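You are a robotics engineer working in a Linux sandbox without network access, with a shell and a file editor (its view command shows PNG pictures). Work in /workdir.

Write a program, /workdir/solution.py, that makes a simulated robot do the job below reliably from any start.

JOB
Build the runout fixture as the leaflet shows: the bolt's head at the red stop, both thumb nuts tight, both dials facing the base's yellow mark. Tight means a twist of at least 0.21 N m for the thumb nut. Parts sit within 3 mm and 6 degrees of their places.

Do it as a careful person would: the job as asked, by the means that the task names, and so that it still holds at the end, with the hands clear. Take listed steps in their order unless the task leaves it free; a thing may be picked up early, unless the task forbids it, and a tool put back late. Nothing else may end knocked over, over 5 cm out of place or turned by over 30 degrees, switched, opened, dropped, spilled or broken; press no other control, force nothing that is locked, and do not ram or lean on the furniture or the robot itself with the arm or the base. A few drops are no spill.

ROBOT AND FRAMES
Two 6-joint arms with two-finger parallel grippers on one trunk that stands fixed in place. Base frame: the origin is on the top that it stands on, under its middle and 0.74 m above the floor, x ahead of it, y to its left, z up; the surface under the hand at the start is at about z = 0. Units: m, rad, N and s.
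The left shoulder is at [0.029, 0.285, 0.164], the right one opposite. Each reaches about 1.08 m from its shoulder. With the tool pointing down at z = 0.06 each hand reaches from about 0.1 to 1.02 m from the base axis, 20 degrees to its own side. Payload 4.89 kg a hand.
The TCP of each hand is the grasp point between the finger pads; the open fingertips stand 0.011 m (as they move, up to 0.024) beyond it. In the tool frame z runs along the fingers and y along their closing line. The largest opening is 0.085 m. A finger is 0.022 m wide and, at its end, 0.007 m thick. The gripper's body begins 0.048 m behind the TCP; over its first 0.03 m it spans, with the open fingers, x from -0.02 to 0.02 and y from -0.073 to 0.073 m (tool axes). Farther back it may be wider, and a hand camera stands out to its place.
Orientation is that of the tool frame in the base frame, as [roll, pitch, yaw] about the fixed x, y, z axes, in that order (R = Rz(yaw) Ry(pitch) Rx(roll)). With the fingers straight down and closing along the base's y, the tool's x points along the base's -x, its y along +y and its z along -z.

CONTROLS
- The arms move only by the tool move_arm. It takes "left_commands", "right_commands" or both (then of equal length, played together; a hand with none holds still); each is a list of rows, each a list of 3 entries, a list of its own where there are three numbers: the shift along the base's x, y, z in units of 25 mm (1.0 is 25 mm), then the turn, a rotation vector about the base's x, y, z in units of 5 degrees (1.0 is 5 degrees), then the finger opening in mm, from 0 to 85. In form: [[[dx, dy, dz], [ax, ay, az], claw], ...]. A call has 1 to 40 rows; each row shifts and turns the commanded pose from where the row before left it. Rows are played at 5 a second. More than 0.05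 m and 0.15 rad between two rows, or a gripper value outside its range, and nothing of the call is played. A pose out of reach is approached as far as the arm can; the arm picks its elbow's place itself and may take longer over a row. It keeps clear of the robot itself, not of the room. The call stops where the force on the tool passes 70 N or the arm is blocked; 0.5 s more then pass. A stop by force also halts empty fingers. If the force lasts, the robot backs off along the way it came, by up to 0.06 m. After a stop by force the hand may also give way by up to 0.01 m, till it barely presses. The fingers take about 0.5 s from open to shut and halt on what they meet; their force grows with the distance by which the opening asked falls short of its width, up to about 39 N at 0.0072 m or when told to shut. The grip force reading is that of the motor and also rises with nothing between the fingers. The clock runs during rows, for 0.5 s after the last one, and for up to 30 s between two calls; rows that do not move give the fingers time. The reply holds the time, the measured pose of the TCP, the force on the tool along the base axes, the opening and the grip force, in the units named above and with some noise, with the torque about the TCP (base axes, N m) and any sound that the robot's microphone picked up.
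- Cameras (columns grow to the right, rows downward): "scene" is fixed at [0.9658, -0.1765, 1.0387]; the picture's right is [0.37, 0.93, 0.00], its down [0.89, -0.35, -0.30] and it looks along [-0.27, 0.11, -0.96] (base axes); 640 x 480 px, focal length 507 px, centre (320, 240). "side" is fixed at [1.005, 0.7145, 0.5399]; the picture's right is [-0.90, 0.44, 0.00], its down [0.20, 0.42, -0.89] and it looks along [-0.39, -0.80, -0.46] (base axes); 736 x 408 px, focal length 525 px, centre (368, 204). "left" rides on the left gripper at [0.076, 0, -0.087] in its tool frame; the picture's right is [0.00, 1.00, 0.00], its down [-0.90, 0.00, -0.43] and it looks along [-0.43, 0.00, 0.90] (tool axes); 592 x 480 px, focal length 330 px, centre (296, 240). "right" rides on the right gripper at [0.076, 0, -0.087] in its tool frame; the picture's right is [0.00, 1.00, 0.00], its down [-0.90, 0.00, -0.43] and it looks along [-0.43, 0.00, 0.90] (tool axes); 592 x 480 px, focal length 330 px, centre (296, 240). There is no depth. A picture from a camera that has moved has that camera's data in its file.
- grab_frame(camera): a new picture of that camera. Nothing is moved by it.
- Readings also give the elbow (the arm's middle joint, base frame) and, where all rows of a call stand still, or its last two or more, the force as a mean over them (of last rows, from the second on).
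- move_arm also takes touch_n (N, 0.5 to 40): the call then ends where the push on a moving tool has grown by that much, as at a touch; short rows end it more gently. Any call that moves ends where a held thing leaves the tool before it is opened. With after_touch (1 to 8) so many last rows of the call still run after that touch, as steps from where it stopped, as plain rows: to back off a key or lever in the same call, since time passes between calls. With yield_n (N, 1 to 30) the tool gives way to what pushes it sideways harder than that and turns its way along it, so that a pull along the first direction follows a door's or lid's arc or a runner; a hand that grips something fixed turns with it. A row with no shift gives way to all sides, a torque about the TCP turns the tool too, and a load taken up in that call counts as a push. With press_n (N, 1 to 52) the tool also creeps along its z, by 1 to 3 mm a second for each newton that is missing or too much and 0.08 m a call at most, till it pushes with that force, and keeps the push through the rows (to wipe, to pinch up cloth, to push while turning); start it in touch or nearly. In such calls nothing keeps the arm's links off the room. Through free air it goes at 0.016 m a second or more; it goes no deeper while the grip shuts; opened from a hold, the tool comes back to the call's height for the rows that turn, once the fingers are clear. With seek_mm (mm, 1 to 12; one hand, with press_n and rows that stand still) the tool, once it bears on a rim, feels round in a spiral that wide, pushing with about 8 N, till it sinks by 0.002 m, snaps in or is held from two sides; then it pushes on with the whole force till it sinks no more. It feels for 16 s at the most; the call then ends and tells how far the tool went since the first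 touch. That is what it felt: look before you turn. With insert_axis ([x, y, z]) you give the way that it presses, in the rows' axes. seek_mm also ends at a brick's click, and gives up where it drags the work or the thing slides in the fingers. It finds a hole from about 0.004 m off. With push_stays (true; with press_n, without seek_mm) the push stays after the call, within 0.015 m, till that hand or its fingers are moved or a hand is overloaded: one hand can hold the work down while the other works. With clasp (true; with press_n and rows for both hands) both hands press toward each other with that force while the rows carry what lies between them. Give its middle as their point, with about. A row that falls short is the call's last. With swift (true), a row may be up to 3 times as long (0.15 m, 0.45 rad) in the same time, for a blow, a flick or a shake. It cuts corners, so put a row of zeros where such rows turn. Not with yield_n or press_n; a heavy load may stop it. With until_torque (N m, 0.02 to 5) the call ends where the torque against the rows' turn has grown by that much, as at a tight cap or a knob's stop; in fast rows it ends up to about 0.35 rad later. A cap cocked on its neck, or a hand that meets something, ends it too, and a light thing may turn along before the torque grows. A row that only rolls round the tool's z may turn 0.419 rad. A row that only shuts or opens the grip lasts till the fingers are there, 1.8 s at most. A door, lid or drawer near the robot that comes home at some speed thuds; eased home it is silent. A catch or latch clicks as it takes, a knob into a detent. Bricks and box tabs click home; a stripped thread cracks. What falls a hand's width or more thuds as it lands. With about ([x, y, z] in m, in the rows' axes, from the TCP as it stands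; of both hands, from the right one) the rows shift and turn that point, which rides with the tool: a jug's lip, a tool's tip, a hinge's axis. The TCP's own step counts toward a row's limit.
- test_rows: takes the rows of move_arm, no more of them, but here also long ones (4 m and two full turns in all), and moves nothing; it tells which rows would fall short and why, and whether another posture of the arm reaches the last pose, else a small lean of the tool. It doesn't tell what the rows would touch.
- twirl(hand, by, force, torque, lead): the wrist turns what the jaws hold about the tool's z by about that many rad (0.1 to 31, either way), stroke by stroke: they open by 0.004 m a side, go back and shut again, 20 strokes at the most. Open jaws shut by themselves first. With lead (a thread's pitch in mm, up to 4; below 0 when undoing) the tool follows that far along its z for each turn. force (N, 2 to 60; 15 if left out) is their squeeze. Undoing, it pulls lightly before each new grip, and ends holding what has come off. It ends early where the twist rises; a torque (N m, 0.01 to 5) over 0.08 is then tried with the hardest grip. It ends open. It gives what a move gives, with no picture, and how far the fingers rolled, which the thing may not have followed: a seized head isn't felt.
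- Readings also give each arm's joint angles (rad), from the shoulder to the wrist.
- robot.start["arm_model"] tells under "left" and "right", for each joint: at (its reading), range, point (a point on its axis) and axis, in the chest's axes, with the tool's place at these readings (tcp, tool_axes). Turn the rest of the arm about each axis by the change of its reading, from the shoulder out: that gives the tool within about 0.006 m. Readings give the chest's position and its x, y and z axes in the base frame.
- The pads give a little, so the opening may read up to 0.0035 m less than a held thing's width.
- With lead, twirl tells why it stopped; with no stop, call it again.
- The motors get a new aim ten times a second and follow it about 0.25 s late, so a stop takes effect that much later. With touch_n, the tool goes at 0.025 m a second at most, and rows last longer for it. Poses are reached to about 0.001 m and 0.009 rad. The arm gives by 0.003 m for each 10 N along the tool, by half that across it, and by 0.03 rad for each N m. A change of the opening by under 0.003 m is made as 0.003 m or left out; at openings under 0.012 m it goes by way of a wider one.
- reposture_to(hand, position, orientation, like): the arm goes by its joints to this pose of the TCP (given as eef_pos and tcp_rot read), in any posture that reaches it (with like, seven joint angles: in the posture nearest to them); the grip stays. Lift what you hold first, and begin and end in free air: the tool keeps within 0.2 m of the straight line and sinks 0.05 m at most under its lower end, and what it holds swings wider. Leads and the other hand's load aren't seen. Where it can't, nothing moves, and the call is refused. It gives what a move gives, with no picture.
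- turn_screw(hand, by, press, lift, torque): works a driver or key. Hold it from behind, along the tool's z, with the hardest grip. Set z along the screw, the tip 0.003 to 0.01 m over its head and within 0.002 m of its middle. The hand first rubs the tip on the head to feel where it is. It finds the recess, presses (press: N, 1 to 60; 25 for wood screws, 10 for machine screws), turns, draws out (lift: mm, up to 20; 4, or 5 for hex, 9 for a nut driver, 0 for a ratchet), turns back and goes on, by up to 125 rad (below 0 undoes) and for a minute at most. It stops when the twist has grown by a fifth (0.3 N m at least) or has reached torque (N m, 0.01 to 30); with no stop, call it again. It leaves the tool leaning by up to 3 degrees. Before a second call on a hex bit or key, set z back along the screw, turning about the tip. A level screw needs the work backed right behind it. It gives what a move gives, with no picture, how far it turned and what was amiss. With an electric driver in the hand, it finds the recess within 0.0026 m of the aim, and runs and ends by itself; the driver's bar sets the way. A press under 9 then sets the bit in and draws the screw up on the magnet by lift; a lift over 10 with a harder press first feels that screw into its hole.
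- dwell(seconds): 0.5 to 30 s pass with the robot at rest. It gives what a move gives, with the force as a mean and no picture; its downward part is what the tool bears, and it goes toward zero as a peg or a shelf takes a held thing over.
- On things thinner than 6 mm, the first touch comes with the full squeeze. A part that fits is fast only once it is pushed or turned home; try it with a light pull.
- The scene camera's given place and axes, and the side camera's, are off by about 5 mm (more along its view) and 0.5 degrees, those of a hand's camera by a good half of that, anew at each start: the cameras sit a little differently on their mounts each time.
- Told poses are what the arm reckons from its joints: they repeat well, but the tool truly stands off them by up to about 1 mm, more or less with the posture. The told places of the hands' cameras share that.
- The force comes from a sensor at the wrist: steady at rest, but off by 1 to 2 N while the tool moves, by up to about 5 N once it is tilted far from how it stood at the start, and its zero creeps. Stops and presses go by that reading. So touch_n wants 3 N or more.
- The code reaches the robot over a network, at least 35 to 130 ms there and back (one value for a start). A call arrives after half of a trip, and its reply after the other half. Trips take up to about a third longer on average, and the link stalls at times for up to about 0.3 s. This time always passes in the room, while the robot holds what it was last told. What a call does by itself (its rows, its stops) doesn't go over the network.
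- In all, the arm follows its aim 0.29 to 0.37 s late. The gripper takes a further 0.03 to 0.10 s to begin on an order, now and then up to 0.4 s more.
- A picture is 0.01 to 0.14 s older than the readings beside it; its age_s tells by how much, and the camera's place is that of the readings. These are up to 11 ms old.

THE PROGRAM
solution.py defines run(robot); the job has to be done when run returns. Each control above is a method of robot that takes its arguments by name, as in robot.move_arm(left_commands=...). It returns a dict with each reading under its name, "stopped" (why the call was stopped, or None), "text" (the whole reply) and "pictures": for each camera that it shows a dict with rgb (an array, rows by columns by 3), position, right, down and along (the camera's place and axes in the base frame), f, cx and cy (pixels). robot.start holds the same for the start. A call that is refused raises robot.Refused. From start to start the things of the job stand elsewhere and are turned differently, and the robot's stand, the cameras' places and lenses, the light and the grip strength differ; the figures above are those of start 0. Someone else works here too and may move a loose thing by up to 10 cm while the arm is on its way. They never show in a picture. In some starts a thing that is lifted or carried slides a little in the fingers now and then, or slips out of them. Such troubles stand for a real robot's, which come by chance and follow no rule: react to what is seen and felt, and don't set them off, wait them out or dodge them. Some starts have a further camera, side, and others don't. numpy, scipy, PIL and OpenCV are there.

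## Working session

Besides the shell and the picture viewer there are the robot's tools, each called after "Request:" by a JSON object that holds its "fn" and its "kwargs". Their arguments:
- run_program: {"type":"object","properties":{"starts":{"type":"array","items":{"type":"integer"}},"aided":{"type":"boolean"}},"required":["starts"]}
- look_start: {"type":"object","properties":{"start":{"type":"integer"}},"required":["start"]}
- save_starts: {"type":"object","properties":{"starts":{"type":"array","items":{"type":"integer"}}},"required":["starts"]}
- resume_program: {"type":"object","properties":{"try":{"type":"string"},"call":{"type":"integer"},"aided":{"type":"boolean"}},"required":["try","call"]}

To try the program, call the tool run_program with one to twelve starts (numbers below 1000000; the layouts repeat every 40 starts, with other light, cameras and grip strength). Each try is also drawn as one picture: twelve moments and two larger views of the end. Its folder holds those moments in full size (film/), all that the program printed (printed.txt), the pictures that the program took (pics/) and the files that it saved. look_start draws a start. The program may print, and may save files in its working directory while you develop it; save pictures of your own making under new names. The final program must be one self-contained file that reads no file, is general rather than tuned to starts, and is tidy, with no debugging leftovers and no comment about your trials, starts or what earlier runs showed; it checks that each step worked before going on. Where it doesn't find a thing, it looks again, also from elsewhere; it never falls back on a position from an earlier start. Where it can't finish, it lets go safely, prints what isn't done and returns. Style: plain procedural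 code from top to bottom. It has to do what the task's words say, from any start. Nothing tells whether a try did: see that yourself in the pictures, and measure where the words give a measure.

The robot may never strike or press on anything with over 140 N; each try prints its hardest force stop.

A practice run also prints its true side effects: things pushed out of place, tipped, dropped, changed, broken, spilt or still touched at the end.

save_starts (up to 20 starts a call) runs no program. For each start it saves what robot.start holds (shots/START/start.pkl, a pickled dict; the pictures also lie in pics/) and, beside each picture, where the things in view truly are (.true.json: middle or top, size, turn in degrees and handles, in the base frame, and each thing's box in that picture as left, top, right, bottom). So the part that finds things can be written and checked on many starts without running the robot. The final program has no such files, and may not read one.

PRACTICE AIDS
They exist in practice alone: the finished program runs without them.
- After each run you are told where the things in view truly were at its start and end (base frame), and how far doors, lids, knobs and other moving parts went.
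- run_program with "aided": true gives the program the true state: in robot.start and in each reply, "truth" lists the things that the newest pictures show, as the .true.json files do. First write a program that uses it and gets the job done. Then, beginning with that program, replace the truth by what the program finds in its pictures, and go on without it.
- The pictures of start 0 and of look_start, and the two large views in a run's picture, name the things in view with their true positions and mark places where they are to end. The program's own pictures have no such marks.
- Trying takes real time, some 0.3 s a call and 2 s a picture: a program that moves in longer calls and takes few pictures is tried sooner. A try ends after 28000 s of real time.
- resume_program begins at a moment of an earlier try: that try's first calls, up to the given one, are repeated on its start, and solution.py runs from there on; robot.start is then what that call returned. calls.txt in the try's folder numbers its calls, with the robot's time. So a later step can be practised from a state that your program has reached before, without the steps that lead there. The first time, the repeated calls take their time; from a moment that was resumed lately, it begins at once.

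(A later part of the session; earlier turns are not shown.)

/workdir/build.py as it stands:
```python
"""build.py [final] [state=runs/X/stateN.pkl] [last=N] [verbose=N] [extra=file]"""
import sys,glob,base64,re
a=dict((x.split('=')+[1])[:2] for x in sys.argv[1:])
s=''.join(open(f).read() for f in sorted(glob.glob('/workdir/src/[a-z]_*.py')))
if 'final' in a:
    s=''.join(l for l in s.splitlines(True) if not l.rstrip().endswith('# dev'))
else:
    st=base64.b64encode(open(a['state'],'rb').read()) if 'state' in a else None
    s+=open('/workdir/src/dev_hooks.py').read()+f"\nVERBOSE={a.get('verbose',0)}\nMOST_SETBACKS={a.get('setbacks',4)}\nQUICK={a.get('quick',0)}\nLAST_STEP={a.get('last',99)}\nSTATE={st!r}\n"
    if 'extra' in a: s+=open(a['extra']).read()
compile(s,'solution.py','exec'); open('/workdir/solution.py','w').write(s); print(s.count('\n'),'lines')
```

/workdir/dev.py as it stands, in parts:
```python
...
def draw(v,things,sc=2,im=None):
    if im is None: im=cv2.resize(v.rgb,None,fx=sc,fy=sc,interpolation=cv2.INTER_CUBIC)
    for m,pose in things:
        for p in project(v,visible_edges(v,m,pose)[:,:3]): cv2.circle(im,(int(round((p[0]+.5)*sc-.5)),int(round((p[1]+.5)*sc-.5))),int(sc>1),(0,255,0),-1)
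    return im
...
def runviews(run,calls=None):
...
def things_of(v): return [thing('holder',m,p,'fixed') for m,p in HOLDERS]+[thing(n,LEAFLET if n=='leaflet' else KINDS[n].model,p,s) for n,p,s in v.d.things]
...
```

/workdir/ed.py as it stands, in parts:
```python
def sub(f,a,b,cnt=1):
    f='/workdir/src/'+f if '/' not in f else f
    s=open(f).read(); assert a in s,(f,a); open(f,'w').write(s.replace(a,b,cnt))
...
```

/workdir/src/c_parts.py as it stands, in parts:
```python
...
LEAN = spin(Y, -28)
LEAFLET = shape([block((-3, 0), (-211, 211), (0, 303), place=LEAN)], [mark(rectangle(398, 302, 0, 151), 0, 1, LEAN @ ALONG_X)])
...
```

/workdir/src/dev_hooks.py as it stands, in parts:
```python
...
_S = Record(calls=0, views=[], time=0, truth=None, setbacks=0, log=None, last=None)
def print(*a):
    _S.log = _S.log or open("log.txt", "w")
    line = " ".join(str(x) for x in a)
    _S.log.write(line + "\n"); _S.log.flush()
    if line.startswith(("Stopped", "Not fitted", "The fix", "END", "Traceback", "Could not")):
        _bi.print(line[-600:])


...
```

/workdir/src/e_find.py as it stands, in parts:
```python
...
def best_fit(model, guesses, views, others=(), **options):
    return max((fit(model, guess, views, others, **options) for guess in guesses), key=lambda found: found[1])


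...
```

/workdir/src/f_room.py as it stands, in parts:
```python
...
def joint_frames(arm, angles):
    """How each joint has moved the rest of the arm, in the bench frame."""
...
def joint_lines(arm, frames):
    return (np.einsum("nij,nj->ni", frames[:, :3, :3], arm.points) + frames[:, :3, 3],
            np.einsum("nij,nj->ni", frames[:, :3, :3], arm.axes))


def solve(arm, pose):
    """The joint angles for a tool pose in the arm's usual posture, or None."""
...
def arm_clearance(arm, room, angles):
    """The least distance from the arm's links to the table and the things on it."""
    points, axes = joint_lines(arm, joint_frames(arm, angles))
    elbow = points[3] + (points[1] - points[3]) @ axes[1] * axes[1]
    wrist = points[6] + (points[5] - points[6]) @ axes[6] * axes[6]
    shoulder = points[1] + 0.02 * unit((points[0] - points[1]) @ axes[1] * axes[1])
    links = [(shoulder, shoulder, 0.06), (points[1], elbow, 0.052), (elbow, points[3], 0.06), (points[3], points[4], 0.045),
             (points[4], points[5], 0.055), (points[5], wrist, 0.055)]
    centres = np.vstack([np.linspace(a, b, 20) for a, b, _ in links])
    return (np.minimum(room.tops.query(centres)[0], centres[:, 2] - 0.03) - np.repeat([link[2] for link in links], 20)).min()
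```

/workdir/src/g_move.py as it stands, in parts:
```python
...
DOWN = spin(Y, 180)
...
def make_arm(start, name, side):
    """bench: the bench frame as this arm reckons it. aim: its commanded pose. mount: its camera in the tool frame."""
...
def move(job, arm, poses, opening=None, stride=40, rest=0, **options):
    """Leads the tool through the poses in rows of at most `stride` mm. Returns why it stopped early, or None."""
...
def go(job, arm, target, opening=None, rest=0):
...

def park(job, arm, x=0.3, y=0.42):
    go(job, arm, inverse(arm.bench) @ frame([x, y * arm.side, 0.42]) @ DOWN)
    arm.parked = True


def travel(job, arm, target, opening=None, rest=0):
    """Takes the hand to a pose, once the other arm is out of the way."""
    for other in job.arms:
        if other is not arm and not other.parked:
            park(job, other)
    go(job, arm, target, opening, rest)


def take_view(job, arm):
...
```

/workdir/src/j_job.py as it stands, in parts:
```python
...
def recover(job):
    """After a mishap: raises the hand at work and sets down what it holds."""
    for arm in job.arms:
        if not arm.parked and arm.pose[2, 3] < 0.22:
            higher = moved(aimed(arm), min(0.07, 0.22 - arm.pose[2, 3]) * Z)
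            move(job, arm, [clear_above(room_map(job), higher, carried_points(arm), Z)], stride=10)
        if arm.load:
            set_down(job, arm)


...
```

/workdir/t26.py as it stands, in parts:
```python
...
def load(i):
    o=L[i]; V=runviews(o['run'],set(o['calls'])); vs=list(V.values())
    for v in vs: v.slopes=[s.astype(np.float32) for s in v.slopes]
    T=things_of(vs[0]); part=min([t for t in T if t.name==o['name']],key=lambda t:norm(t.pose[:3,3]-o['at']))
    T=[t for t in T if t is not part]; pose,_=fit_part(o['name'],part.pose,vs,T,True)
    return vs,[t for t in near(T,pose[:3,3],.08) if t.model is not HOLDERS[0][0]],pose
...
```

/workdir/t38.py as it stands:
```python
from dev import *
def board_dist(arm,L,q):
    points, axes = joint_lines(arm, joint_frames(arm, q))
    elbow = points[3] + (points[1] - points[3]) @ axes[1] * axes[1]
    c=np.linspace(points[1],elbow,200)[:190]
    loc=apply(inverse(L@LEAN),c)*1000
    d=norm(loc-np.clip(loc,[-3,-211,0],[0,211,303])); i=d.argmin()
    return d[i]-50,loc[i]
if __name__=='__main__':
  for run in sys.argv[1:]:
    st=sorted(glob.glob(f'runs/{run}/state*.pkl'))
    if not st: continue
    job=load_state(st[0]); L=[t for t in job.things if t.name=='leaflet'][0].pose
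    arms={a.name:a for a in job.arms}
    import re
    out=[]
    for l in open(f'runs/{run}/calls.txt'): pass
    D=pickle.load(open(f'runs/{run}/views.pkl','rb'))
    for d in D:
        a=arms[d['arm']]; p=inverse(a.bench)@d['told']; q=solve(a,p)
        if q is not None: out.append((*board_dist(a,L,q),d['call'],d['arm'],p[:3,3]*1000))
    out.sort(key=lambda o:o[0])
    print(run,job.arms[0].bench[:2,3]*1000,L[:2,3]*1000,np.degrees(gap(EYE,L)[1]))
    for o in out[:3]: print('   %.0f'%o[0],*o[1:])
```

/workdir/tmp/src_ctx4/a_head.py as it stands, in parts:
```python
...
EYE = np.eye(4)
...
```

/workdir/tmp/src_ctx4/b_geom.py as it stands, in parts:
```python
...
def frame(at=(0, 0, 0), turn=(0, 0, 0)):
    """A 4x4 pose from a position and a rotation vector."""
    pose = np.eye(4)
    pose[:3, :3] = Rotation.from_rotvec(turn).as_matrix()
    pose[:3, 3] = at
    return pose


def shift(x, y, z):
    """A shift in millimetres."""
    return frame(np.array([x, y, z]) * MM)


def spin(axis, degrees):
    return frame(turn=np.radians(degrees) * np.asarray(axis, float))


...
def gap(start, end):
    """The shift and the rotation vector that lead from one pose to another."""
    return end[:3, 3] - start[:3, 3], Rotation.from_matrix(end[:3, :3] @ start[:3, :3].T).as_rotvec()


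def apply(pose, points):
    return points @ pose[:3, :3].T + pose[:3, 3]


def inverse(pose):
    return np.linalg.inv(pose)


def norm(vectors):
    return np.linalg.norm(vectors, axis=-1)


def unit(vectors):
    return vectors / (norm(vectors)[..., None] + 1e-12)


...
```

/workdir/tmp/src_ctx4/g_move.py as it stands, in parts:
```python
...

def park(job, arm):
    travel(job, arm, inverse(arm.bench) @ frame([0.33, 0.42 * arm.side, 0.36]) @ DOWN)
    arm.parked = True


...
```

View /workdir/tmp/a.png

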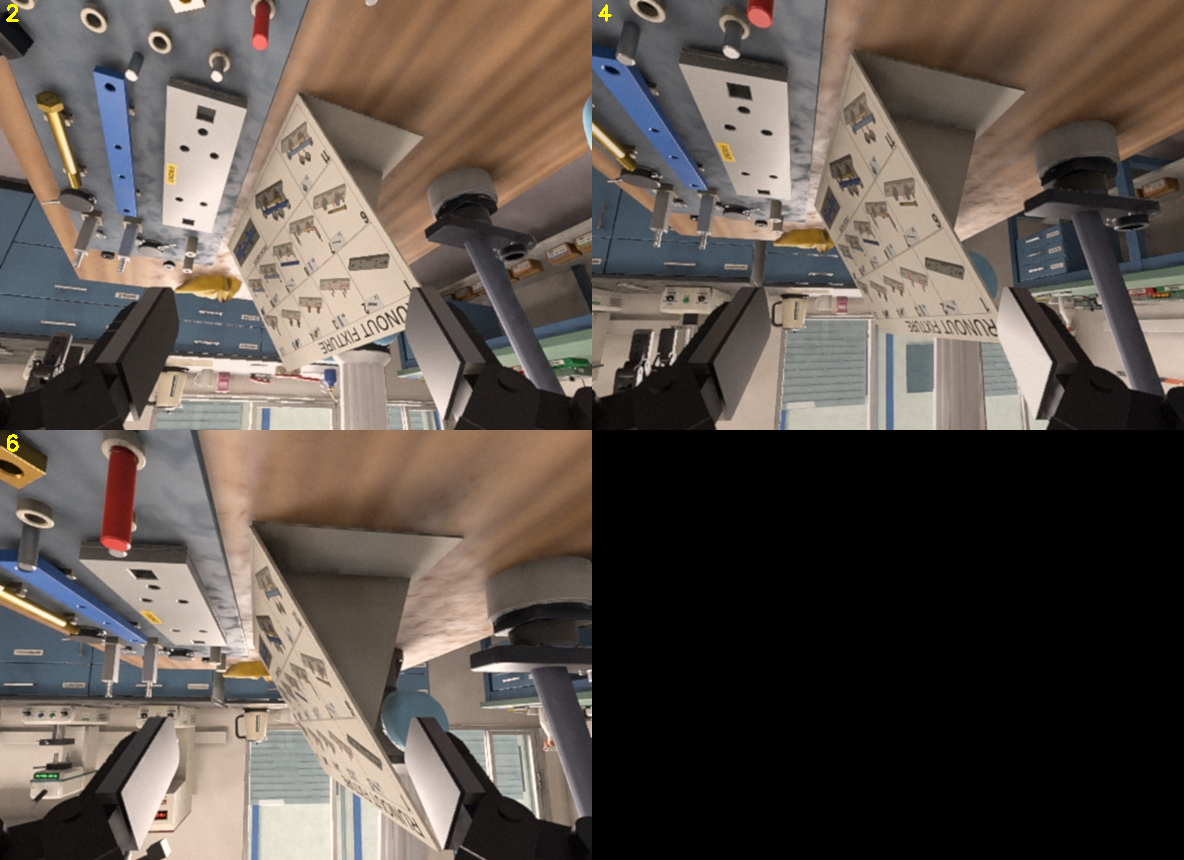

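```bash
cd /workdir; cat > t39.py <<'E'
from dev import *
from t38 import board_dist
V=runviews('021_start9'); vs=list(V.values())
r=tools.load(9)
B=frame([.425,.1,0])
pose,s=best_fit(LEAFLET,[B@shift(x,y,0)@spin(Z,a) for x in(-105,-95,-85,-75) for y in range(-50,51,12) for a in (-6,-3,0,3,6)],vs,freedom=np.eye(6)[[0,1,4,5]],reaches=(8,6,4,3,2,1.5,1))
print(pose[:3,3]*1000,np.degrees(gap(EYE,pose)[1]),s)
print(apply(pose,LEAFLET.corners)*1000)
Image.fromarray(np.hstack([draw(v,[(LEAFLET,pose)],1,v.rgb.copy()) for v in vs])).save('tmp/a.png')
arm=make_arm(r,'left',1)
q=solve(arm,frame([.3142,.4097,.4112])@DOWN); print(q*57.3,board_dist(arm,pose,q))
points, axes = joint_lines(arm, joint_frames(arm, q)); print(points*1000)
for k in (-.02,0,.02,.04):
    c=points[1]+k*unit(points[1]-points[0]); loc=apply(inverse(pose@LEAN),c)*1000; print(k,c*1000,loc,norm(loc-np.clip(loc,[-3,-211,0],[0,211,303])))
E
python t39.py
```

```text
[334.4 131.9   0. ] [-0.  -1.9 -1.6] 0.45500460847815144
[[328.4 -79.   -0.1]
 [340.5 342.8   0.1]
 [337.9 342.9  -1.4]
 [325.8 -78.9  -1.6]
 [177.3 -74.8 262.5]
 [189.4 347.1 262.7]
 [186.8 347.1 261.2]
 [174.7 -74.7 261. ]]
[-29.4 -35.7   0.  104.1  68.4  90.  -29.4] (np.float64(48.749298755604755), array([-101.7,  161.9,  247.6]))
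[[  59.7  420.   163.9]
 [ 127.5  299.8  163.9]
 [ 127.5  299.8  163.9]
 [-153.   292.2  509.1]
 [ 164.7  471.1  653.2]
 [ 227.   360.5  653.2]
 [ 314.2  409.6  553.3]]
-0.02 [117.6 317.2 163.9] [-110.7  179.1  252.7] 107.69229247283427
0 [127.5 299.8 163.9] [-101.7  161.9  247.6] 98.74929875560476
0.02 [137.3 282.4 163.9] [-92.8 144.8 242.5] 89.80630503837529
0.04 [147.1 265.  163.9] [-83.9 127.7 237.3] 80.86331132114574
```

View /workdir/tmp/a.png

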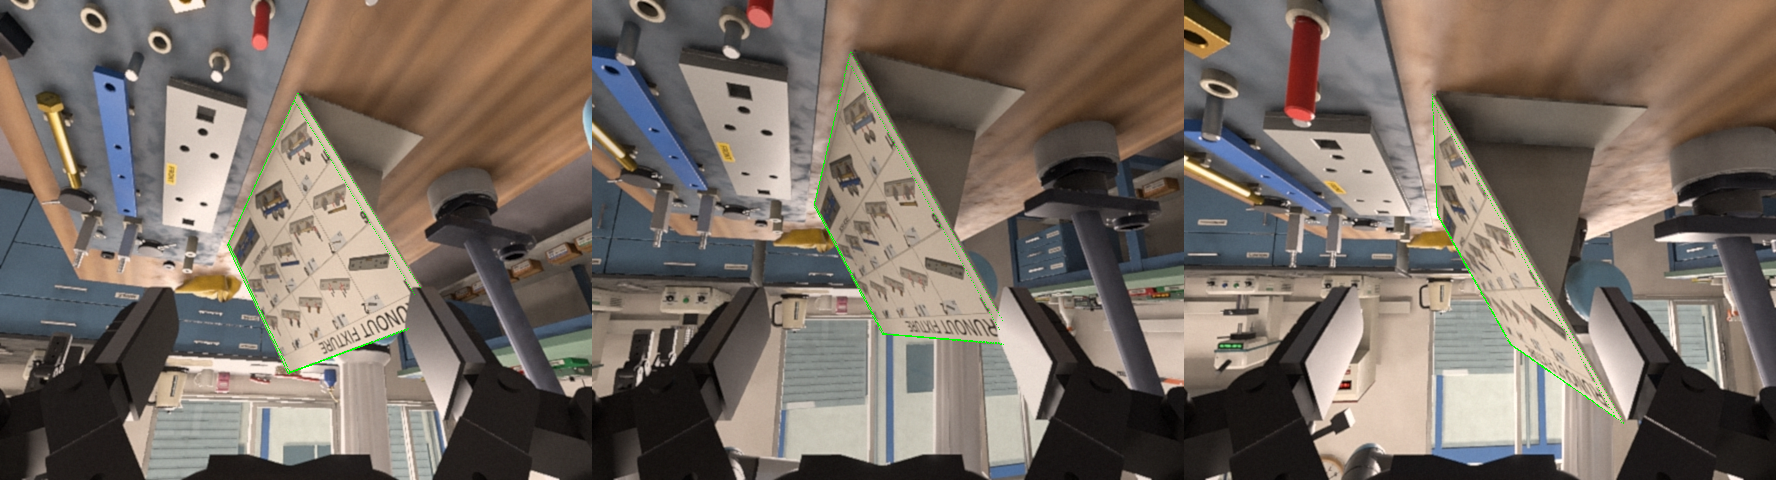

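```bash
cd /workdir; cat >> t39.py <<'E'
def ray(v,p): return v.pose[:3,3],unit(v.pose[:3,:3]@np.r_[(np.array(p)-v.centre)/v.f,1])
def ground(v,p,z=0.003):
    o,d=ray(v,p); return apply(inverse(pose@spin(Y,1.9)),o+d*(z-o[2])/d[2])*1000
print('fin foot',ground(vs[0],(381,178)),ground(vs[1],(383,130)),ground(vs[2],(409,147)),'front',ground(vs[2],(286,143)))
print('plate',ground(vs[0],(423,135)),ground(vs[1],(432,90)),ground(vs[2],(462,107)))
def plane(v,p,y):
    P=inverse(pose@spin(Y,1.9)); o,d=ray(v,p); o=apply(P,o); d=P[:3,:3]@d; return (o+d*(y-o[1])/d[1])*1000
y=ground(vs[2],(409,147))[1]/1000
print('top',plane(vs[2],(381,290),y),plane(vs[1],(364,230),y))
Image.fromarray(np.hstack([cv2.resize(cv2.convertScaleAbs(v.rgb[60:400,230:500],alpha=1.6),None,fx=2.5,fy=2.5,interpolation=cv2.INTER_CUBIC) for v in vs[1:]])).save('tmp/a.png')
E
python t39.py | tail -3
```

```text
fin foot [-185.5 -117.8    3.1] [-176.7 -135.3    3.1] [-177.  -136.6    3.1] front [ -39.4 -129.7    3.1]
plate [-186.4 -216.7    3.2] [-187.  -216.3    3.2] [-187.2 -218.1    3.2]
top [-137.6 -136.6  161.5] [-140.7 -136.6  140.4]
```

View /workdir/tmp/a.png

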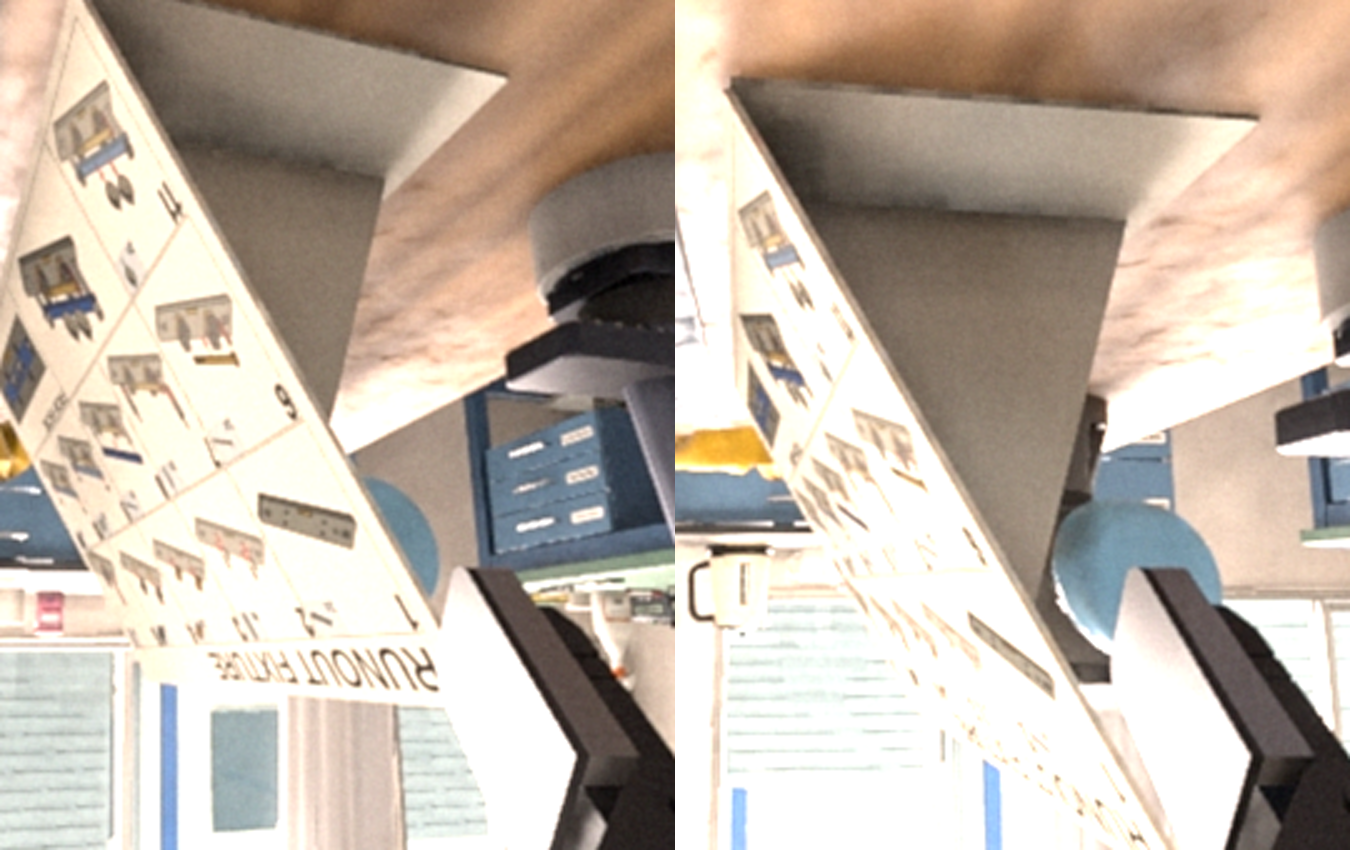

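```bash
cd /workdir; cat tools.py | head -40; cat > t40.py <<'E'
from dev import *
import json
rows=[]
for i in range(40):
    T=json.load(open(glob.glob(f'/workdir/shots/{i}/pics/*scene.true.json')[0]))['things']
    b=[t for t in T if 'bolt' in t['name']][0]['centre']
    far=[(t['name'].split()[0],round((t['centre'][0]-b[0]+.175)*1000),round((t['centre'][1]-b[1])*1000)) for t in T if abs(t['centre'][1])>.40]
    print(i,round(b[0]-.175,3),b[1],far)
E
python t40.py
```

```text
import pickle, json, numpy as np, cv2
from PIL import Image
def load(i): return pickle.load(open(f'/workdir/shots/{i}/start.pkl','rb'))
def truth(i):
    out={}
    for c in ['scene','left','right','side']:
        try: t=json.load(open(f'/workdir/shots/{i}/pics/000_{c}.true.json'))
        except Exception: continue
        for th in t['things']:
            out[(th['name'],tuple(th['centre']))]=th
    return list(out.values())
def sheet(ims,cols,path,scale=1):
    h=max(i.shape[0] for i in ims); w=max(i.shape[1] for i in ims)
    rows=(len(ims)+cols-1)//cols
    S=np.zeros((rows*h,cols*w,3),np.uint8)
    for k,i in enumerate(ims):
        S[k//cols*h:k//cols*h+i.shape[0],k%cols*w:k%cols*w+i.shape[1]]=i
    if scale!=1: S=cv2.resize(S,None,fx=scale,fy=scale,interpolation=cv2.INTER_AREA if scale<1 else cv2.INTER_CUBIC)
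    Image.fromarray(S).save(path)
from scipy.spatial.transform import Rotation as Rot
def tcp(r,h):
    T=np.eye(4); T[:3,:3]=Rot.from_euler('xyz',r[h+'_tcp_rot']).as_matrix(); T[:3,3]=r[h+'_eef_pos']; return T
def camT(p):
    T=np.eye(4); T[:3,:3]=np.array([p['right'],p['down'],p['along']]).T; T[:3,3]=p['position']; return T
def rect(rgb,C,f,o,ex,ey,xr,yr,res,grid=10,gamma=1):
    xs=np.arange(xr[0],xr[1],res); ys=np.arange(yr[0],yr[1],res)
    X,Y=np.meshgrid(xs,ys); P=np.array(o)+X[...,None]*np.array(ex)/1000+Y[...,None]*np.array(ey)/1000
    Q=(P-C[:3,3])@C[:3,:3]; u=Q[...,0]/Q[...,2]*f+rgb.shape[1]/2-0.5; v=Q[...,1]/Q[...,2]*f+rgb.shape[0]/2-0.5
    im=cv2.remap(rgb,u.astype('f4'),v.astype('f4'),cv2.INTER_CUBIC)
    im=(255*(im/255.)**gamma).astype(np.uint8)
    if grid:
        ov=im.copy()
        for x in range(int(np.ceil(xr[0]/grid))*grid,int(xr[1]),grid):
            c=int(round((x-xr[0])/res)); cv2.line(ov,(c,0),(c,len(ys)),(0,255,0) if x%(5*grid) else (255,0,0))
            if x%(2*grid)==0: cv2.putText(im,str(x),(c+1,10),0,.38,(255,255,0)); cv2.putText(ov,str(x),(c+1,10),0,.38,(255,255,0))
        for y in range(int(np.ceil(yr[0]/grid))*grid,int(yr[1]),grid):
            c=int(round((y-yr[0])/res)); cv2.line(ov,(0,c),(len(xs),c),(0,255,0) if y%(5*grid) else (255,0,0))
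            if y%(2*grid)==0: cv2.putText(im,str(y),(0,c-1),0,.38,(255,255,0)); cv2.putText(ov,str(y),(0,c-1),0,.38,(255,255,0))
        im=cv2.addWeighted(im,.7,ov,.3,0)
    return im
0 0.475 -0.05 [('dowel', -19, -381), ('vee', 251, -386)]
1 0.425 0.1 [('dial', 218, 428)]
2 0.425 0.1 []
3 0.425 0.1 [('dial', -71, 305)]
4 0.475 0.05 [('dial', -75, 354)]
5 0.425 0.1 []
6 0.475 -0.1 [('dowel', 237, -320), ('vee', 152, -397), ('vee', 24, -399)]
7 0.475 0.05 []
8 0.475 -0.1 [('dowel', 73, -425), ('vee', 68, -399)]
9 0.425 0.1 []
10 0.426 -0.1 [('dowel', 133, -393), ('vee', 50, -425)]
11 0.425 0.1 []
12 0.476 -0.05 [('riser', 231, -364), ('vee', 135, -417)]
13 0.476 -0.05 [('vee', 35, -386), ('vee', 181, -403)]
14 0.425 -0.1 [('riser', -51, -319), ('vee', 207, -325), ('vee', 24, -411)]
15 0.425 0.1 [('dial', 45, 315)]
16 0.425 -0.1 [('dowel', -43, -301), ('dowel', 64, -382), ('vee', 132, -384), ('vee', 11, -374)]
17 0.475 0.05 []
18 0.475 0.05 [('dial', 170, 435)]
19 0.476 -0.05 [('dowel', 191, -368), ('vee', 96, -400)]
20 0.425 0.1 []
21 0.426 -0.1 [('dowel', 252, -340), ('dowel', 181, -338), ('vee', 103, -392)]
22 0.426 -0.1 [('dowel', 27, -312), ('dowel', -4, -368), ('vee', 46, -428)]
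23 0.425 0.1 [('dial', 40, 416)]
24 0.425 0.1 []
25 0.475 -0.05 [('vee', 34, -419)]
26 0.475 0.05 []
27 0.476 -0.05 [('vee', 158, -387)]
28 0.475 -0.05 [('dowel', 55, -405), ('vee', 181, -396)]
29 0.475 -0.05 [('vee', 192, -374)]
30 0.475 -0.1 [('riser', -17, -329), ('vee', 232, -355), ('vee', 52, -398)]
31 0.425 0.1 [('dial', 23, 342)]
32 0.425 0.1 []
33 0.475 0.05 []
34 0.475 -0.05 [('dowel', 61, -383), ('vee', 126, -371)]
35 0.425 0.1 []
36 0.475 0.05 []
37 0.475 0.05 []
38 0.475 0.05 []
39 0.476 -0.05 [('riser', 88, -434)]
```

```bash
cd /workdir; cp -r src src_bak8; python - <<'E'
from ed import *
sub('g_move.py','''def park(job, arm, x=0.3, y=0.42):
    go(job, arm, inverse(arm.bench) @ frame([x, y * arm.side, 0.42]) @ DOWN)''','''def park(job, arm):
    go(job, arm, inverse(arm.bench) @ frame([0.3, 0.31 * arm.side, 0.62]) @ DOWN)''')
sub('j_job.py','''            for arm in job.arms:
                park(job, arm, 0.35, 0.29)
''','')
sub('f_room.py',"shoulder = points[1] + 0.02 * unit((points[0] - points[1]) @ axes[1] * axes[1])","shoulder = points[1] + 0.03 * unit(points[1] - points[0])")
E
cat > tmp/x_touch.py <<'E'
def board_dist(arm,L,q):
    points, axes = joint_lines(arm, joint_frames(arm, q))
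    elbow = points[3] + (points[1] - points[3]) @ axes[1] * axes[1]
    c=np.linspace(points[1],elbow,200)[:190]
    loc=apply(inverse(L@LEAN),c)*1000
    d=norm(loc-np.clip(loc,[-3,-211,0],[0,211,303])); i=d.argmin()
    return d[i],loc[i]
def build(job):
    L=[t for t in job.things if t.name=='leaflet'][0].pose
    print('leaflet',L[:3,3]*1000,np.degrees(gap(EYE,L)[1]))
    arm=job.arms[int(job.arms[0].bench[1,3]>0)]; other=job.arms[1-int(job.arms[0].bench[1,3]>0)]
    s=arm.side
    for at,yaw,pitch in (((0.38,0.22,0.33),110,-35),((0.33,0.22,0.25),105,-50)):
        pose=inverse(other.bench)@frame(np.array(at)*[1,-s,1])@spin(Z,yaw*s)@spin(Y,pitch)@DOWN
        travel(job,other,pose,85,rest=1); take_view(job,other)
    start=shift(110,280*s,130)@DOWN
    travel(job,arm,start,rest=1); take_view(job,arm)
    for k in range(1,40):
        pose=shift(110+4*k,(280+5*k)*s,130)@DOWN
        stopped=move(job,arm,[pose],stride=4,rest=1)
        txt=[l for l in _S.last['text'].split('\n') if not l.startswith(("left_", "right_", "chest", "time"))]
        print(k,arm.pose[:3,3]*1000,gap(pose,arm.pose)[0]*1000,*board_dist(arm,L,arm.angles),arm.angles*57.3,stopped,txt[1:])
        if stopped or 'leant' in _S.last['text']: break
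    move(job,arm,[start],stride=10)
    for at,yaw,pitch in (((0.38,0.22,0.33),110,-35),((0.33,0.22,0.25),105,-50)):
        pose=inverse(other.bench)@frame(np.array(at)*[1,-s,1])@spin(Z,yaw*s)@spin(Y,pitch)@DOWN
        travel(job,other,pose,85,rest=1); take_view(job,other)
E
python build.py extra=tmp/x_touch.py
```

```text
1834 lines
```

Request:
{"fn": "run_program", "kwargs": {"starts": [5,9,1,14,21], "aided": true}}

```text
start 5: the program ran to its end; ended at 212 s after 123 calls; force stops 0; side effects: none; picture: runs/022_start5/film.png
truly, at the start (base frame, m): dowel pin middle [0.334, -0.161, 0.017], turned -149.0 degrees; dowel pin middle [0.33, -0.226, 0.017], turned 5.0 degrees; dowel pin middle [0.48, -0.095, 0.027], turned 90.0 degrees; dowel pin middle [0.484, -0.121, 0.027], turned -16.0 degrees; riser block middle [0.552, -0.324, 0.006], turned 113.0 degrees; vee block middle [0.659, -0.237, 0.02], turned 162.0 degrees; riser block middle [0.485, -0.162, 0.016], turned 90.0 degrees; vee block middle [0.418, -0.272, 0.022], turned -17.0 degrees; end stop middle [0.39, -0.162, 0.042], turned 90.0 degrees; long test bolt middle [0.6, 0.1, 0.026], turned 180.0 degrees; gauge bridge middle [0.53, 0.1, 0.024], turned 90.0 degrees; square column middle [0.595, 0.297, 0.065], turned 90.0 degrees; thick washer middle [0.595, 0.365, 0.02], turned 90.0 degrees; square column middle [0.525, 0.297, 0.065], turned 90.0 degrees; thick washer middle [0.525, 0.365, 0.02], turned 90.0 degrees; dial gauge middle [0.614, 0.233, 0.02], turned -80.0 degrees
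truly, at the end (base frame, m): dowel pin middle [0.334, -0.161, 0.017], turned -149.0 degrees; dowel pin middle [0.33, -0.226, 0.017], turned 5.0 degrees; dowel pin middle [0.48, -0.095, 0.027], turned 90.0 degrees; dowel pin middle [0.484, -0.121, 0.027], turned -16.0 degrees; riser block middle [0.552, -0.324, 0.006], turned 113.0 degrees; vee block middle [0.659, -0.237, 0.02], turned 162.0 degrees; riser block middle [0.485, -0.162, 0.016], turned 90.0 degrees; vee block middle [0.418, -0.272, 0.022], turned -17.0 degrees; end stop middle [0.39, -0.162, 0.042], turned 90.0 degrees; long test bolt middle [0.6, 0.1, 0.026], turned 180.0 degrees; gauge bridge middle [0.53, 0.1, 0.024], turned 90.0 degrees; square column middle [0.595, 0.297, 0.065], turned 90.0 degrees; thick washer middle [0.595, 0.365, 0.02], turned 90.0 degrees; square column middle [0.525, 0.297, 0.065], turned 90.0 degrees; thick washer middle [0.525, 0.365, 0.02], turned 90.0 degrees; dial gauge middle [0.614, 0.233, 0.02], turned -80.0 degrees
Not fitted: dowel, dowel, dowel, dowel, riser, riser, vee, vee, stop, bolt, column, column, bridge, washer, washer, nut, nut, dial, dial.
END call 123 t212 cpu45 setbacks 0 mem 685 cores 2

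start 9: the program ran to its end; ended at 201 s after 126 calls; force stops 0; side effects: none; picture: runs/022_start9/film.png
truly, at the start (base frame, m): dowel pin middle [0.662, -0.148, 0.017], turned 17.0 degrees; dowel pin middle [0.304, -0.21, 0.017], turned 164.0 degrees; dowel pin middle [0.503, -0.065, 0.027], turned 158.0 degrees; dowel pin middle [0.42, -0.095, 0.027], turned 90.0 degrees; riser block middle [0.49, -0.313, 0.006], turned -129.0 degrees; vee block middle [0.639, -0.04, 0.024], turned -58.0 degrees; riser block middle [0.47, -0.166, 0.016], turned 31.0 degrees; vee block middle [0.575, -0.197, 0.024], turned -159.0 degrees; end stop middle [0.39, -0.162, 0.042], turned 90.0 degrees; long test bolt middle [0.6, 0.1, 0.026], turned -180.0 degrees; gauge bridge middle [0.53, 0.1, 0.024], turned 90.0 degrees; square column middle [0.595, 0.297, 0.065], turned 90.0 degrees; thick washer middle [0.595, 0.365, 0.02], turned 90.0 degrees; square column middle [0.525, 0.297, 0.065], turned 90.0 degrees; thick washer middle [0.526, 0.365, 0.02], turned 100.0 degrees; dial gauge middle [0.481, 0.38, 0.02], turned 130.0 degrees
truly, at the end (base frame, m): dowel pin middle [0.662, -0.148, 0.017], turned 17.0 degrees; dowel pin middle [0.304, -0.21, 0.017], turned 164.0 degrees; dowel pin middle [0.503, -0.065, 0.027], turned 158.0 degrees; dowel pin middle [0.42, -0.095, 0.027], turned 90.0 degrees; riser block middle [0.49, -0.313, 0.006], turned -129.0 degrees; vee block middle [0.639, -0.04, 0.024], turned -58.0 degrees; riser block middle [0.47, -0.166, 0.016], turned 31.0 degrees; vee block middle [0.575, -0.197, 0.024], turned -159.0 degrees; end stop middle [0.39, -0.162, 0.042], turned 90.0 degrees; long test bolt middle [0.6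, 0.1, 0.026], turned -180.0 degrees; gauge bridge middle [0.53, 0.1, 0.024], turned 90.0 degrees; square column middle [0.595, 0.297, 0.065], turned 90.0 degrees; thick washer middle [0.595, 0.365, 0.02], turned 90.0 degrees; square column middle [0.525, 0.297, 0.065], turned 90.0 degrees; thick washer middle [0.526, 0.365, 0.02], turned 100.0 degrees; dial gauge middle [0.481, 0.38, 0.02], turned 130.0 degrees
Not fitted: dowel, dowel, dowel, dowel, riser, riser, vee, vee, stop, bolt, column, column, bridge, washer, washer, nut, nut, dial, dial.
END call 126 t201 cpu45 setbacks 0 mem 685 cores 2

start 1: the program ran to its end; ended at 218 s after 130 calls; force stops 0; side effects: none; picture: runs/022_start1/film.png
truly, at the start (base frame, m): dowel pin middle [0.434, -0.289, 0.017], turned 122.0 degrees; dowel pin middle [0.67, 0.201, 0.006], turned -93.0 degrees; dowel pin middle [0.493, -0.117, 0.027], turned -85.0 degrees; dowel pin middle [0.442, -0.122, 0.027], turned 63.0 degrees; riser block middle [0.622, -0.036, 0.016], turned 90.0 degrees; vee block middle [0.645, -0.291, 0.014], turned 147.0 degrees; riser block middle [0.472, -0.179, 0.016], turned 23.0 degrees; vee block middle [0.478, -0.306, 0.014], turned -165.0 degrees; end stop middle [0.39, -0.162, 0.042], turned 90.0 degrees; long test bolt middle [0.6, 0.1, 0.026], turned 180.0 degrees; gauge bridge middle [0.53, 0.1, 0.024], turned 90.0 degrees; square column middle [0.595, 0.297, 0.065], turned 90.0 degrees; thick washer middle [0.595, 0.365, 0.02], turned 90.0 degrees; square column middle [0.525, 0.297, 0.065], turned 90.0 degrees; thick washer middle [0.525, 0.365, 0.02], turned 90.0 degrees; dial gauge middle [0.643, 0.528, 0.01], turned 130.0 degrees
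truly, at the end (base frame, m): dowel pin middle [0.434, -0.289, 0.017], turned 122.0 degrees; dowel pin middle [0.67, 0.201, 0.006], turned -93.0 degrees; dowel pin middle [0.493, -0.117, 0.027], turned -85.0 degrees; dowel pin middle [0.442, -0.122, 0.027], turned 63.0 degrees; riser block middle [0.622, -0.036, 0.016], turned 90.0 degrees; vee block middle [0.645, -0.291, 0.014], turned 147.0 degrees; riser block middle [0.472, -0.179, 0.016], turned 23.0 degrees; vee block middle [0.478, -0.306, 0.014], turned -165.0 degrees; end stop middle [0.39, -0.162, 0.042], turned 90.0 degrees; long test bolt middle [0.6, 0.1, 0.026], turned 180.0 degrees; gauge bridge middle [0.53, 0.1, 0.024], turned 90.0 degrees; square column middle [0.595, 0.297, 0.065], turned 90.0 degrees; thick washer middle [0.595, 0.365, 0.02], turned 90.0 degrees; square column middle [0.525, 0.297, 0.065], turned 90.0 degrees; thick washer middle [0.525, 0.365, 0.02], turned 90.0 degrees; dial gauge middle [0.643, 0.528, 0.01], turned 130.0 degrees
Not fitted: dowel, dowel, dowel, dowel, riser, riser, vee, vee, stop, bolt, column, column, bridge, washer, washer, nut, nut, dial, dial.
END call 130 t218 cpu66 setbacks 0 mem 685 cores 2

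start 14: the program ran to its end; ended at 218 s after 124 calls; force stops 0; side effects: none; picture: runs/022_start14/film.png
truly, at the start (base frame, m): dowel pin middle [0.604, -0.328, 0.027], turned -124.0 degrees; dowel pin middle [0.656, -0.362, 0.017], turned 14.0 degrees; dowel pin middle [0.505, -0.315, 0.027], turned -76.0 degrees; dowel pin middle [0.42, -0.295, 0.027], turned 90.0 degrees; riser block middle [0.374, -0.419, 0.016], turned -28.0 degrees; vee block middle [0.632, -0.425, 0.024], turned 146.0 degrees; riser block middle [0.485, -0.362, 0.016], turned 90.0 degrees; vee block middle [0.449, -0.511, 0.014], turned 88.0 degrees; end stop middle [0.39, -0.362, 0.042], turned 90.0 degrees; long test bolt middle [0.6, -0.1, 0.026], turned 180.0 degrees; gauge bridge middle [0.53, -0.1, 0.024], turned 90.0 degrees; square column middle [0.595, 0.097, 0.065], turned 90.0 degrees; thick washer middle [0.595, 0.165, 0.02], turned 90.0 degrees; square column middle [0.525, 0.097, 0.065], turned 90.0 degrees; dial gauge middle [0.542, 0.145, 0.024], turned -165.0 degrees; dial gauge middle [0.471, 0.306, 0.01], turned 154.0 degrees
truly, at the end (base frame, m): dowel pin middle [0.604, -0.328, 0.027], turned -124.0 degrees; dowel pin middle [0.656, -0.362, 0.017], turned 14.0 degrees; dowel pin middle [0.505, -0.315, 0.027], turned -76.0 degrees; dowel pin middle [0.42, -0.295, 0.027], turned 90.0 degrees; riser block middle [0.374, -0.419, 0.016], turned -28.0 degrees; vee block middle [0.632, -0.425, 0.024], turned 146.0 degrees; riser block middle [0.485, -0.362, 0.016], turned 90.0 degrees; vee block middle [0.449, -0.511, 0.014], turned 88.0 degrees; end stop middle [0.39, -0.362, 0.042], turned 90.0 degrees; long test bolt middle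 [0.6, -0.1, 0.026], turned 180.0 degrees; gauge bridge middle [0.53, -0.1, 0.024], turned 90.0 degrees; square column middle [0.595, 0.097, 0.065], turned 90.0 degrees; thick washer middle [0.595, 0.165, 0.02], turned 90.0 degrees; square column middle [0.525, 0.097, 0.065], turned 90.0 degrees; dial gauge middle [0.542, 0.145, 0.024], turned -165.0 degrees; dial gauge middle [0.471, 0.306, 0.01], turned 154.0 degrees
Not fitted: dowel, dowel, dowel, dowel, riser, riser, vee, vee, stop, bolt, column, column, bridge, washer, washer, nut, nut, dial, dial.
END call 124 t218 cpu53 setbacks 0 mem 685 cores 2

start 21: the program ran to its end; ended at 211 s after 123 calls; force stops 0; side effects: none; picture: runs/022_start21/film.png
truly, at the start (base frame, m): dowel pin middle [0.678, -0.44, 0.017], turned 22.0 degrees; dowel pin middle [0.607, -0.438, 0.027], turned -66.0 degrees; dowel pin middle [0.459, -0.282, 0.027], turned 147.0 degrees; dowel pin middle [0.427, -0.344, 0.027], turned -108.0 degrees; riser block middle [0.572, -0.378, 0.016], turned -74.0 degrees; vee block middle [0.529, -0.492, 0.014], turned -123.0 degrees; riser block middle [0.485, -0.362, 0.016], turned 90.0 degrees; vee block middle [0.66, -0.343, 0.014], turned -8.0 degrees; end stop middle [0.39, -0.362, 0.042], turned 90.0 degrees; long test bolt middle [0.601, -0.1, 0.026], turned -180.0 degrees; gauge bridge middle [0.53, -0.1, 0.024], turned 90.0 degrees; square column middle [0.595, 0.097, 0.065], turned 90.0 degrees; thick washer middle [0.595, 0.165, 0.02], turned 90.0 degrees; square column middle [0.525, 0.097, 0.065], turned 90.0 degrees; thick washer middle [0.525, 0.165, 0.02], turned 90.0 degrees; dial gauge middle [0.356, 0.18, 0.02], turned -128.0 degrees
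truly, at the end (base frame, m): dowel pin middle [0.678, -0.44, 0.017], turned 22.0 degrees; dowel pin middle [0.607, -0.438, 0.027], turned -66.0 degrees; dowel pin middle [0.459, -0.282, 0.027], turned 147.0 degrees; dowel pin middle [0.427, -0.344, 0.027], turned -108.0 degrees; riser block middle [0.572, -0.378, 0.016], turned -74.0 degrees; vee block middle [0.529, -0.492, 0.014], turned -123.0 degrees; riser block middle [0.485, -0.362, 0.016], turned 90.0 degrees; vee block middle [0.66, -0.343, 0.014], turned -8.0 degrees; end stop middle [0.39, -0.362, 0.042], turned 90.0 degrees; long test bolt middle [0.601, -0.1, 0.026], turned -180.0 degrees; gauge bridge middle [0.53, -0.1, 0.024], turned 90.0 degrees; square column middle [0.595, 0.097, 0.065], turned 90.0 degrees; thick washer middle [0.595, 0.165, 0.02], turned 90.0 degrees; square column middle [0.525, 0.097, 0.065], turned 90.0 degrees; thick washer middle [0.525, 0.165, 0.02], turned 90.0 degrees; dial gauge middle [0.356, 0.18, 0.02], turned -128.0 degrees
Not fitted: dowel, dowel, dowel, dowel, riser, riser, vee, vee, stop, bolt, column, column, bridge, washer, washer, nut, nut, dial, dial.
END call 123 t211 cpu48 setbacks 0 mem 718 cores 2
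```

```bash
cd /workdir; for s in 5 9 1 14 21; do echo "== $s"; grep "^leaflet\|CHECKP" runs/022_start$s/log.txt; grep "^[0-9]* \[" runs/022_start$s/log.txt | tail -6 | cut -c1-330; done
```

```text
== 5
CHECKPOINT call 77 done 0 t98 cpu44 missing []
leaflet [-102.7   -7.1    0. ] [-0.1 -1.3  6.4]
24 [205.6 399.9 129.4] [-0.4 -0.1 -0.6] 19.46846760761218 [ -9.3 228.4 308.9] [-21.4  16.8   0.  103.8 120.6  90.  -21.5] None []
25 [210.1 405.1 129.7] [ 0.1  0.1 -0.3] 19.3369502801063 [ -9.5 228.9 306.3] [-21.7  17.4   0.  102.9 120.3  90.  -21.8] None []
26 [213.7 409.8 129.5] [-0.3 -0.2 -0.5] 19.374479441457225 [ -8.3 229.5 305.3] [-22.   18.    0.  102.2 120.2  90.  -22.1] None []
27 [218.3 415.  129.9] [ 0.3  0.  -0.1] 19.581884632726094 [ -7.  230.1 304.2] [-22.3  18.6   0.  101.3 119.9  90.  -22.4] None []
28 [221.4 419.4 129.8] [-0.6 -0.6 -0.2] 19.914554623462962 [ -6.  230.7 303.3] [-22.6  19.1   0.  100.6 119.7  90.  -22.7] None []
29 [226.5 425.1 129.8] [ 0.5  0.1 -0.2] 20.50577519945886 [ -6.1 231.3 300.5] [-22.9  19.8   0.   99.6 119.4  90.  -23. ] None ['the left upper arm leant on something, up to 5 N']
== 9
CHECKPOINT call 77 done 0 t93 cpu44 missing []
leaflet [-95.5  31.1   0. ] [-0.   0.5 -1.7]
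27 [218.  414.9 130.3] [-0.  -0.1  0.3] 44.98450850084469 [-34.4 170.8 335.2] [-22.5  18.6   0.  101.  119.3  89.9 -22.5] None []
28 [222.3 419.8 130. ] [ 0.3 -0.2  0. ] 43.66765880978197 [-33.4 171.6 334.4] [-22.8  19.    0.  100.7 120.1  89.9 -22.8] None []
29 [225.6 425.5 129.9] [-0.4  0.5 -0.1] 42.0383112085248 [-32.1 172.6 333.3] [-23.2  19.5   0.  100.  119.9  89.9 -23.1] None []
30 [229.6 429.8 129.8] [-0.4 -0.2 -0.2] 40.48394454079612 [-31.  173.4 332.2] [-23.4  20.1   0.   99.2 119.6  89.9 -23.4] None []
31 [234.1 434.7 130.1] [ 0.1 -0.3  0.1] 38.066174581400354 [-29.3 174.8 330.5] [-23.7  21.    0.   97.7 118.3  89.9 -23.6] None []
32 [238.1 440.2 129.8] [ 0.1  0.2 -0.2] 36.43769723356558 [-28.1 175.8 329.4] [-24.   21.6   0.   96.8 118.   89.9 -23.9] None ['the left upper arm leant on something, up to 5 N']
== 1
CHECKPOINT call 77 done 0 t97 cpu65 missing ['dowel']
leaflet [-94.1 -18.    0. ] [-0.  -0.   2.7]
31 [234.2 435.1 130.3] [0.2 0.1 0.3] 33.755845979557975 [-21.3 235.6 317.1] [-23.5  20.9   0.   98.1 119.   89.8 -23.6] None []
32 [237.7 439.9 130. ] [-0.3 -0.1  0. ] 33.30297805174235 [-20.3 236.3 316.1] [-23.7  21.5   0.   97.1 118.7  90.3 -24.1] None []
33 [242.1 445.4 130. ] [0.1 0.4 0. ] 32.909605608599044 [-19.  237.2 314.9] [-24.   22.1   0.   96.2 118.4  90.3 -24.4] None []
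34 [246.4 450.2 130.4] [0.4 0.2 0.4] 32.63945717313173 [-18.1 237.8 313.9] [-24.2  22.7   0.   95.2 118.1  90.3 -24.6] None []
35 [250.  455.3 130.1] [0.  0.3 0.1] 32.48947110496003 [-16.8 238.8 312.6] [-24.5  23.3   0.   94.4 117.8  90.3 -24.9] None []
36 [254.  459.6 130.2] [ 0.  -0.4  0.2] 32.44242702671346 [-15.5 239.7 311.4] [-24.8  24.    0.   93.3 117.1  90.1 -24.9] None ['the left upper arm leant on something, up to 8 N']
== 14
CHECKPOINT call 77 done 0 t105 cpu52 missing ['washer']
leaflet [-92.4   0.3   0. ] [-0.   0.8  0. ]
26 [ 214.1 -409.9  130.5] [0.1 0.1 0.5] 47.11082668580757 [ -37.7 -206.6  334.9] [-22.   17.9   0.  102.2 120.3  90.1 -22.2] None []
27 [ 218.2 -414.8  129.9] [ 0.2  0.2 -0.1] 45.07164420095626 [ -34.7 -207.8  335.1] [-22.3  18.6   0.  101.4 120.1  90.1 -22.5] None []
28 [ 221.5 -420.2  129.7] [-0.5 -0.2 -0.3] 43.191529376813406 [ -33.2 -209.   333.9] [-22.8  19.1   0.  100.6 119.6  89.8 -22.7] None []
29 [ 225.9 -425.4  129.5] [-0.1 -0.4 -0.5] 41.169800537912074 [ -31.7 -210.1  332.5] [-23.1  19.8   0.   99.7 119.4  89.8 -23. ] None []
30 [ 230.  -430.   129.9] [-0.  -0.  -0.1] 39.60408471576213 [ -30.5 -210.9  331.5] [-23.3  20.4   0.   98.8 119.1  89.8 -23.2] None []
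31 [ 234.3 -435.2  129.7] [ 0.3 -0.2 -0.3] 37.836164726652264 [ -29.2 -211.9  330.3] [-23.6  21.    0.   97.9 118.8  89.8 -23.5] None ['the right upper arm leant on something, up to 4 N']
== 21
CHECKPOINT call 77 done 0 t103 cpu47 missing []
leaflet [-75.1 -26.6   0. ] [0.  0.4 0.3]
25 [ 210.1 -405.1  130.2] [ 0.1 -0.1  0.2] 63.58774487263676 [ -48.9 -179.1  347. ] [-22.   17.3   0.  103.  120.2  89.6 -22.1] None []
26 [ 213.7 -410.5  129.7] [-0.3 -0.5 -0.3] 61.653106003724645 [ -47.4 -180.2  345.8] [-22.4  17.9   0.  102.2 120.   89.6 -22.5] None []
27 [ 217.8 -415.1  129.9] [-0.2 -0.1 -0.1] 60.598311428976146 [ -46.7 -180.6  345. ] [-22.4  18.4   0.  101.5 119.9  90.1 -22.5] None []
28 [ 222.6 -419.9  130. ] [0.6 0.1 0. ] 58.64456390888939 [ -43.7 -181.8  345.2] [-22.7  19.1   0.  100.5 119.6  90.1 -22.8] None []
29 [ 226.1 -424.5  130.1] [0.1 0.5 0.1] 57.04845105637914 [ -42.5 -182.7  344.1] [-23.   19.6   0.   99.8 119.4  90.1 -22.6] None []
30 [ 229.7 -430.3  130.2] [-0.3 -0.3  0.2] 55.01466223785843 [ -41.  -183.9  342.8] [-23.4  20.2   0.   99.  119.2  90.1 -23. ] None ['the right upper arm leant on something, up to 4 N']
```

```bash
cd /workdir; cat > t41.py <<'E'
from dev import *
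ims=[]
for s in (5,9,1,14,21):
    V=list(runviews(f'022_start{s}',lambda d:d['call']>77).values()); L=[t for t in things_of(V[0]) if t.name=='leaflet'][0].pose
    print(s,'survey',L[:3,3]*1000,np.degrees(gap(EYE,L)[1]))
    for vs in (V[:2],V[3:]):
        pose,sc=best_fit(LEAFLET,[L@shift(x,y,0)@spin(Z,a)@spin(Y,-1) for x in(-10,0,10,20) for y in (-20,0,20) for a in (-6,-3,0,3,6)],vs,freedom=np.eye(6)[[0,1,4,5]],reaches=(8,6,4,3,2,1.5,1))
        print('  ',pose[:3,3]*1000,np.degrees(gap(EYE,pose)[1]),round(sc,2))
        ims.append(cv2.resize(draw(vs[1],[(LEAFLET,pose)],1,vs[1].rgb.copy())[:430,100:500],(340,366)))
Image.fromarray(np.vstack([np.hstack(ims[0::2]),np.hstack(ims[1::2])])).save('tmp/a.png')
E
python t41.py
```

```text
5 survey [-102.7   -7.1    0. ] [-0.1 -1.3  6.4]
   [-97.6   4.8   0.2] [ 0.1 -0.9  4.8] 0.4
   [-81.6   4.6   0.4] [ 0.  -1.   0.5] 0.45
9 survey [-95.5  31.1   0. ] [-0.   0.5 -1.7]
   [-88.2  29.8  -0.1] [-0.  -1.1 -3. ] 0.39
   [-88.3  29.4  -0.1] [-0.  -1.1 -3.2] 0.4
1 survey [-94.1 -18.    0. ] [-0.  -0.   2.7]
   [-86.8 -18.2   0. ] [ 0.  -0.8  1. ] 0.54
   [-78.8 -20.2   0. ] [-0.  -0.7 -1.1] 0.56
14 survey [-92.4   0.3   0. ] [-0.   0.8  0. ]
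   [-87.3  -1.5   0. ] [ 0.  -0.8  1.3] 0.49
   [-85.2  -1.4  -0.1] [ 0.  -0.7  2. ] 0.48
21 survey [-75.1 -26.6   0. ] [0.  0.4 0.3]
   [-83.4 -17.1   0.1] [ 0.  -0.6 -0. ] 0.49
   [-81.7 -16.7   0.1] [ 0.  -0.7  0.5] 0.49
```

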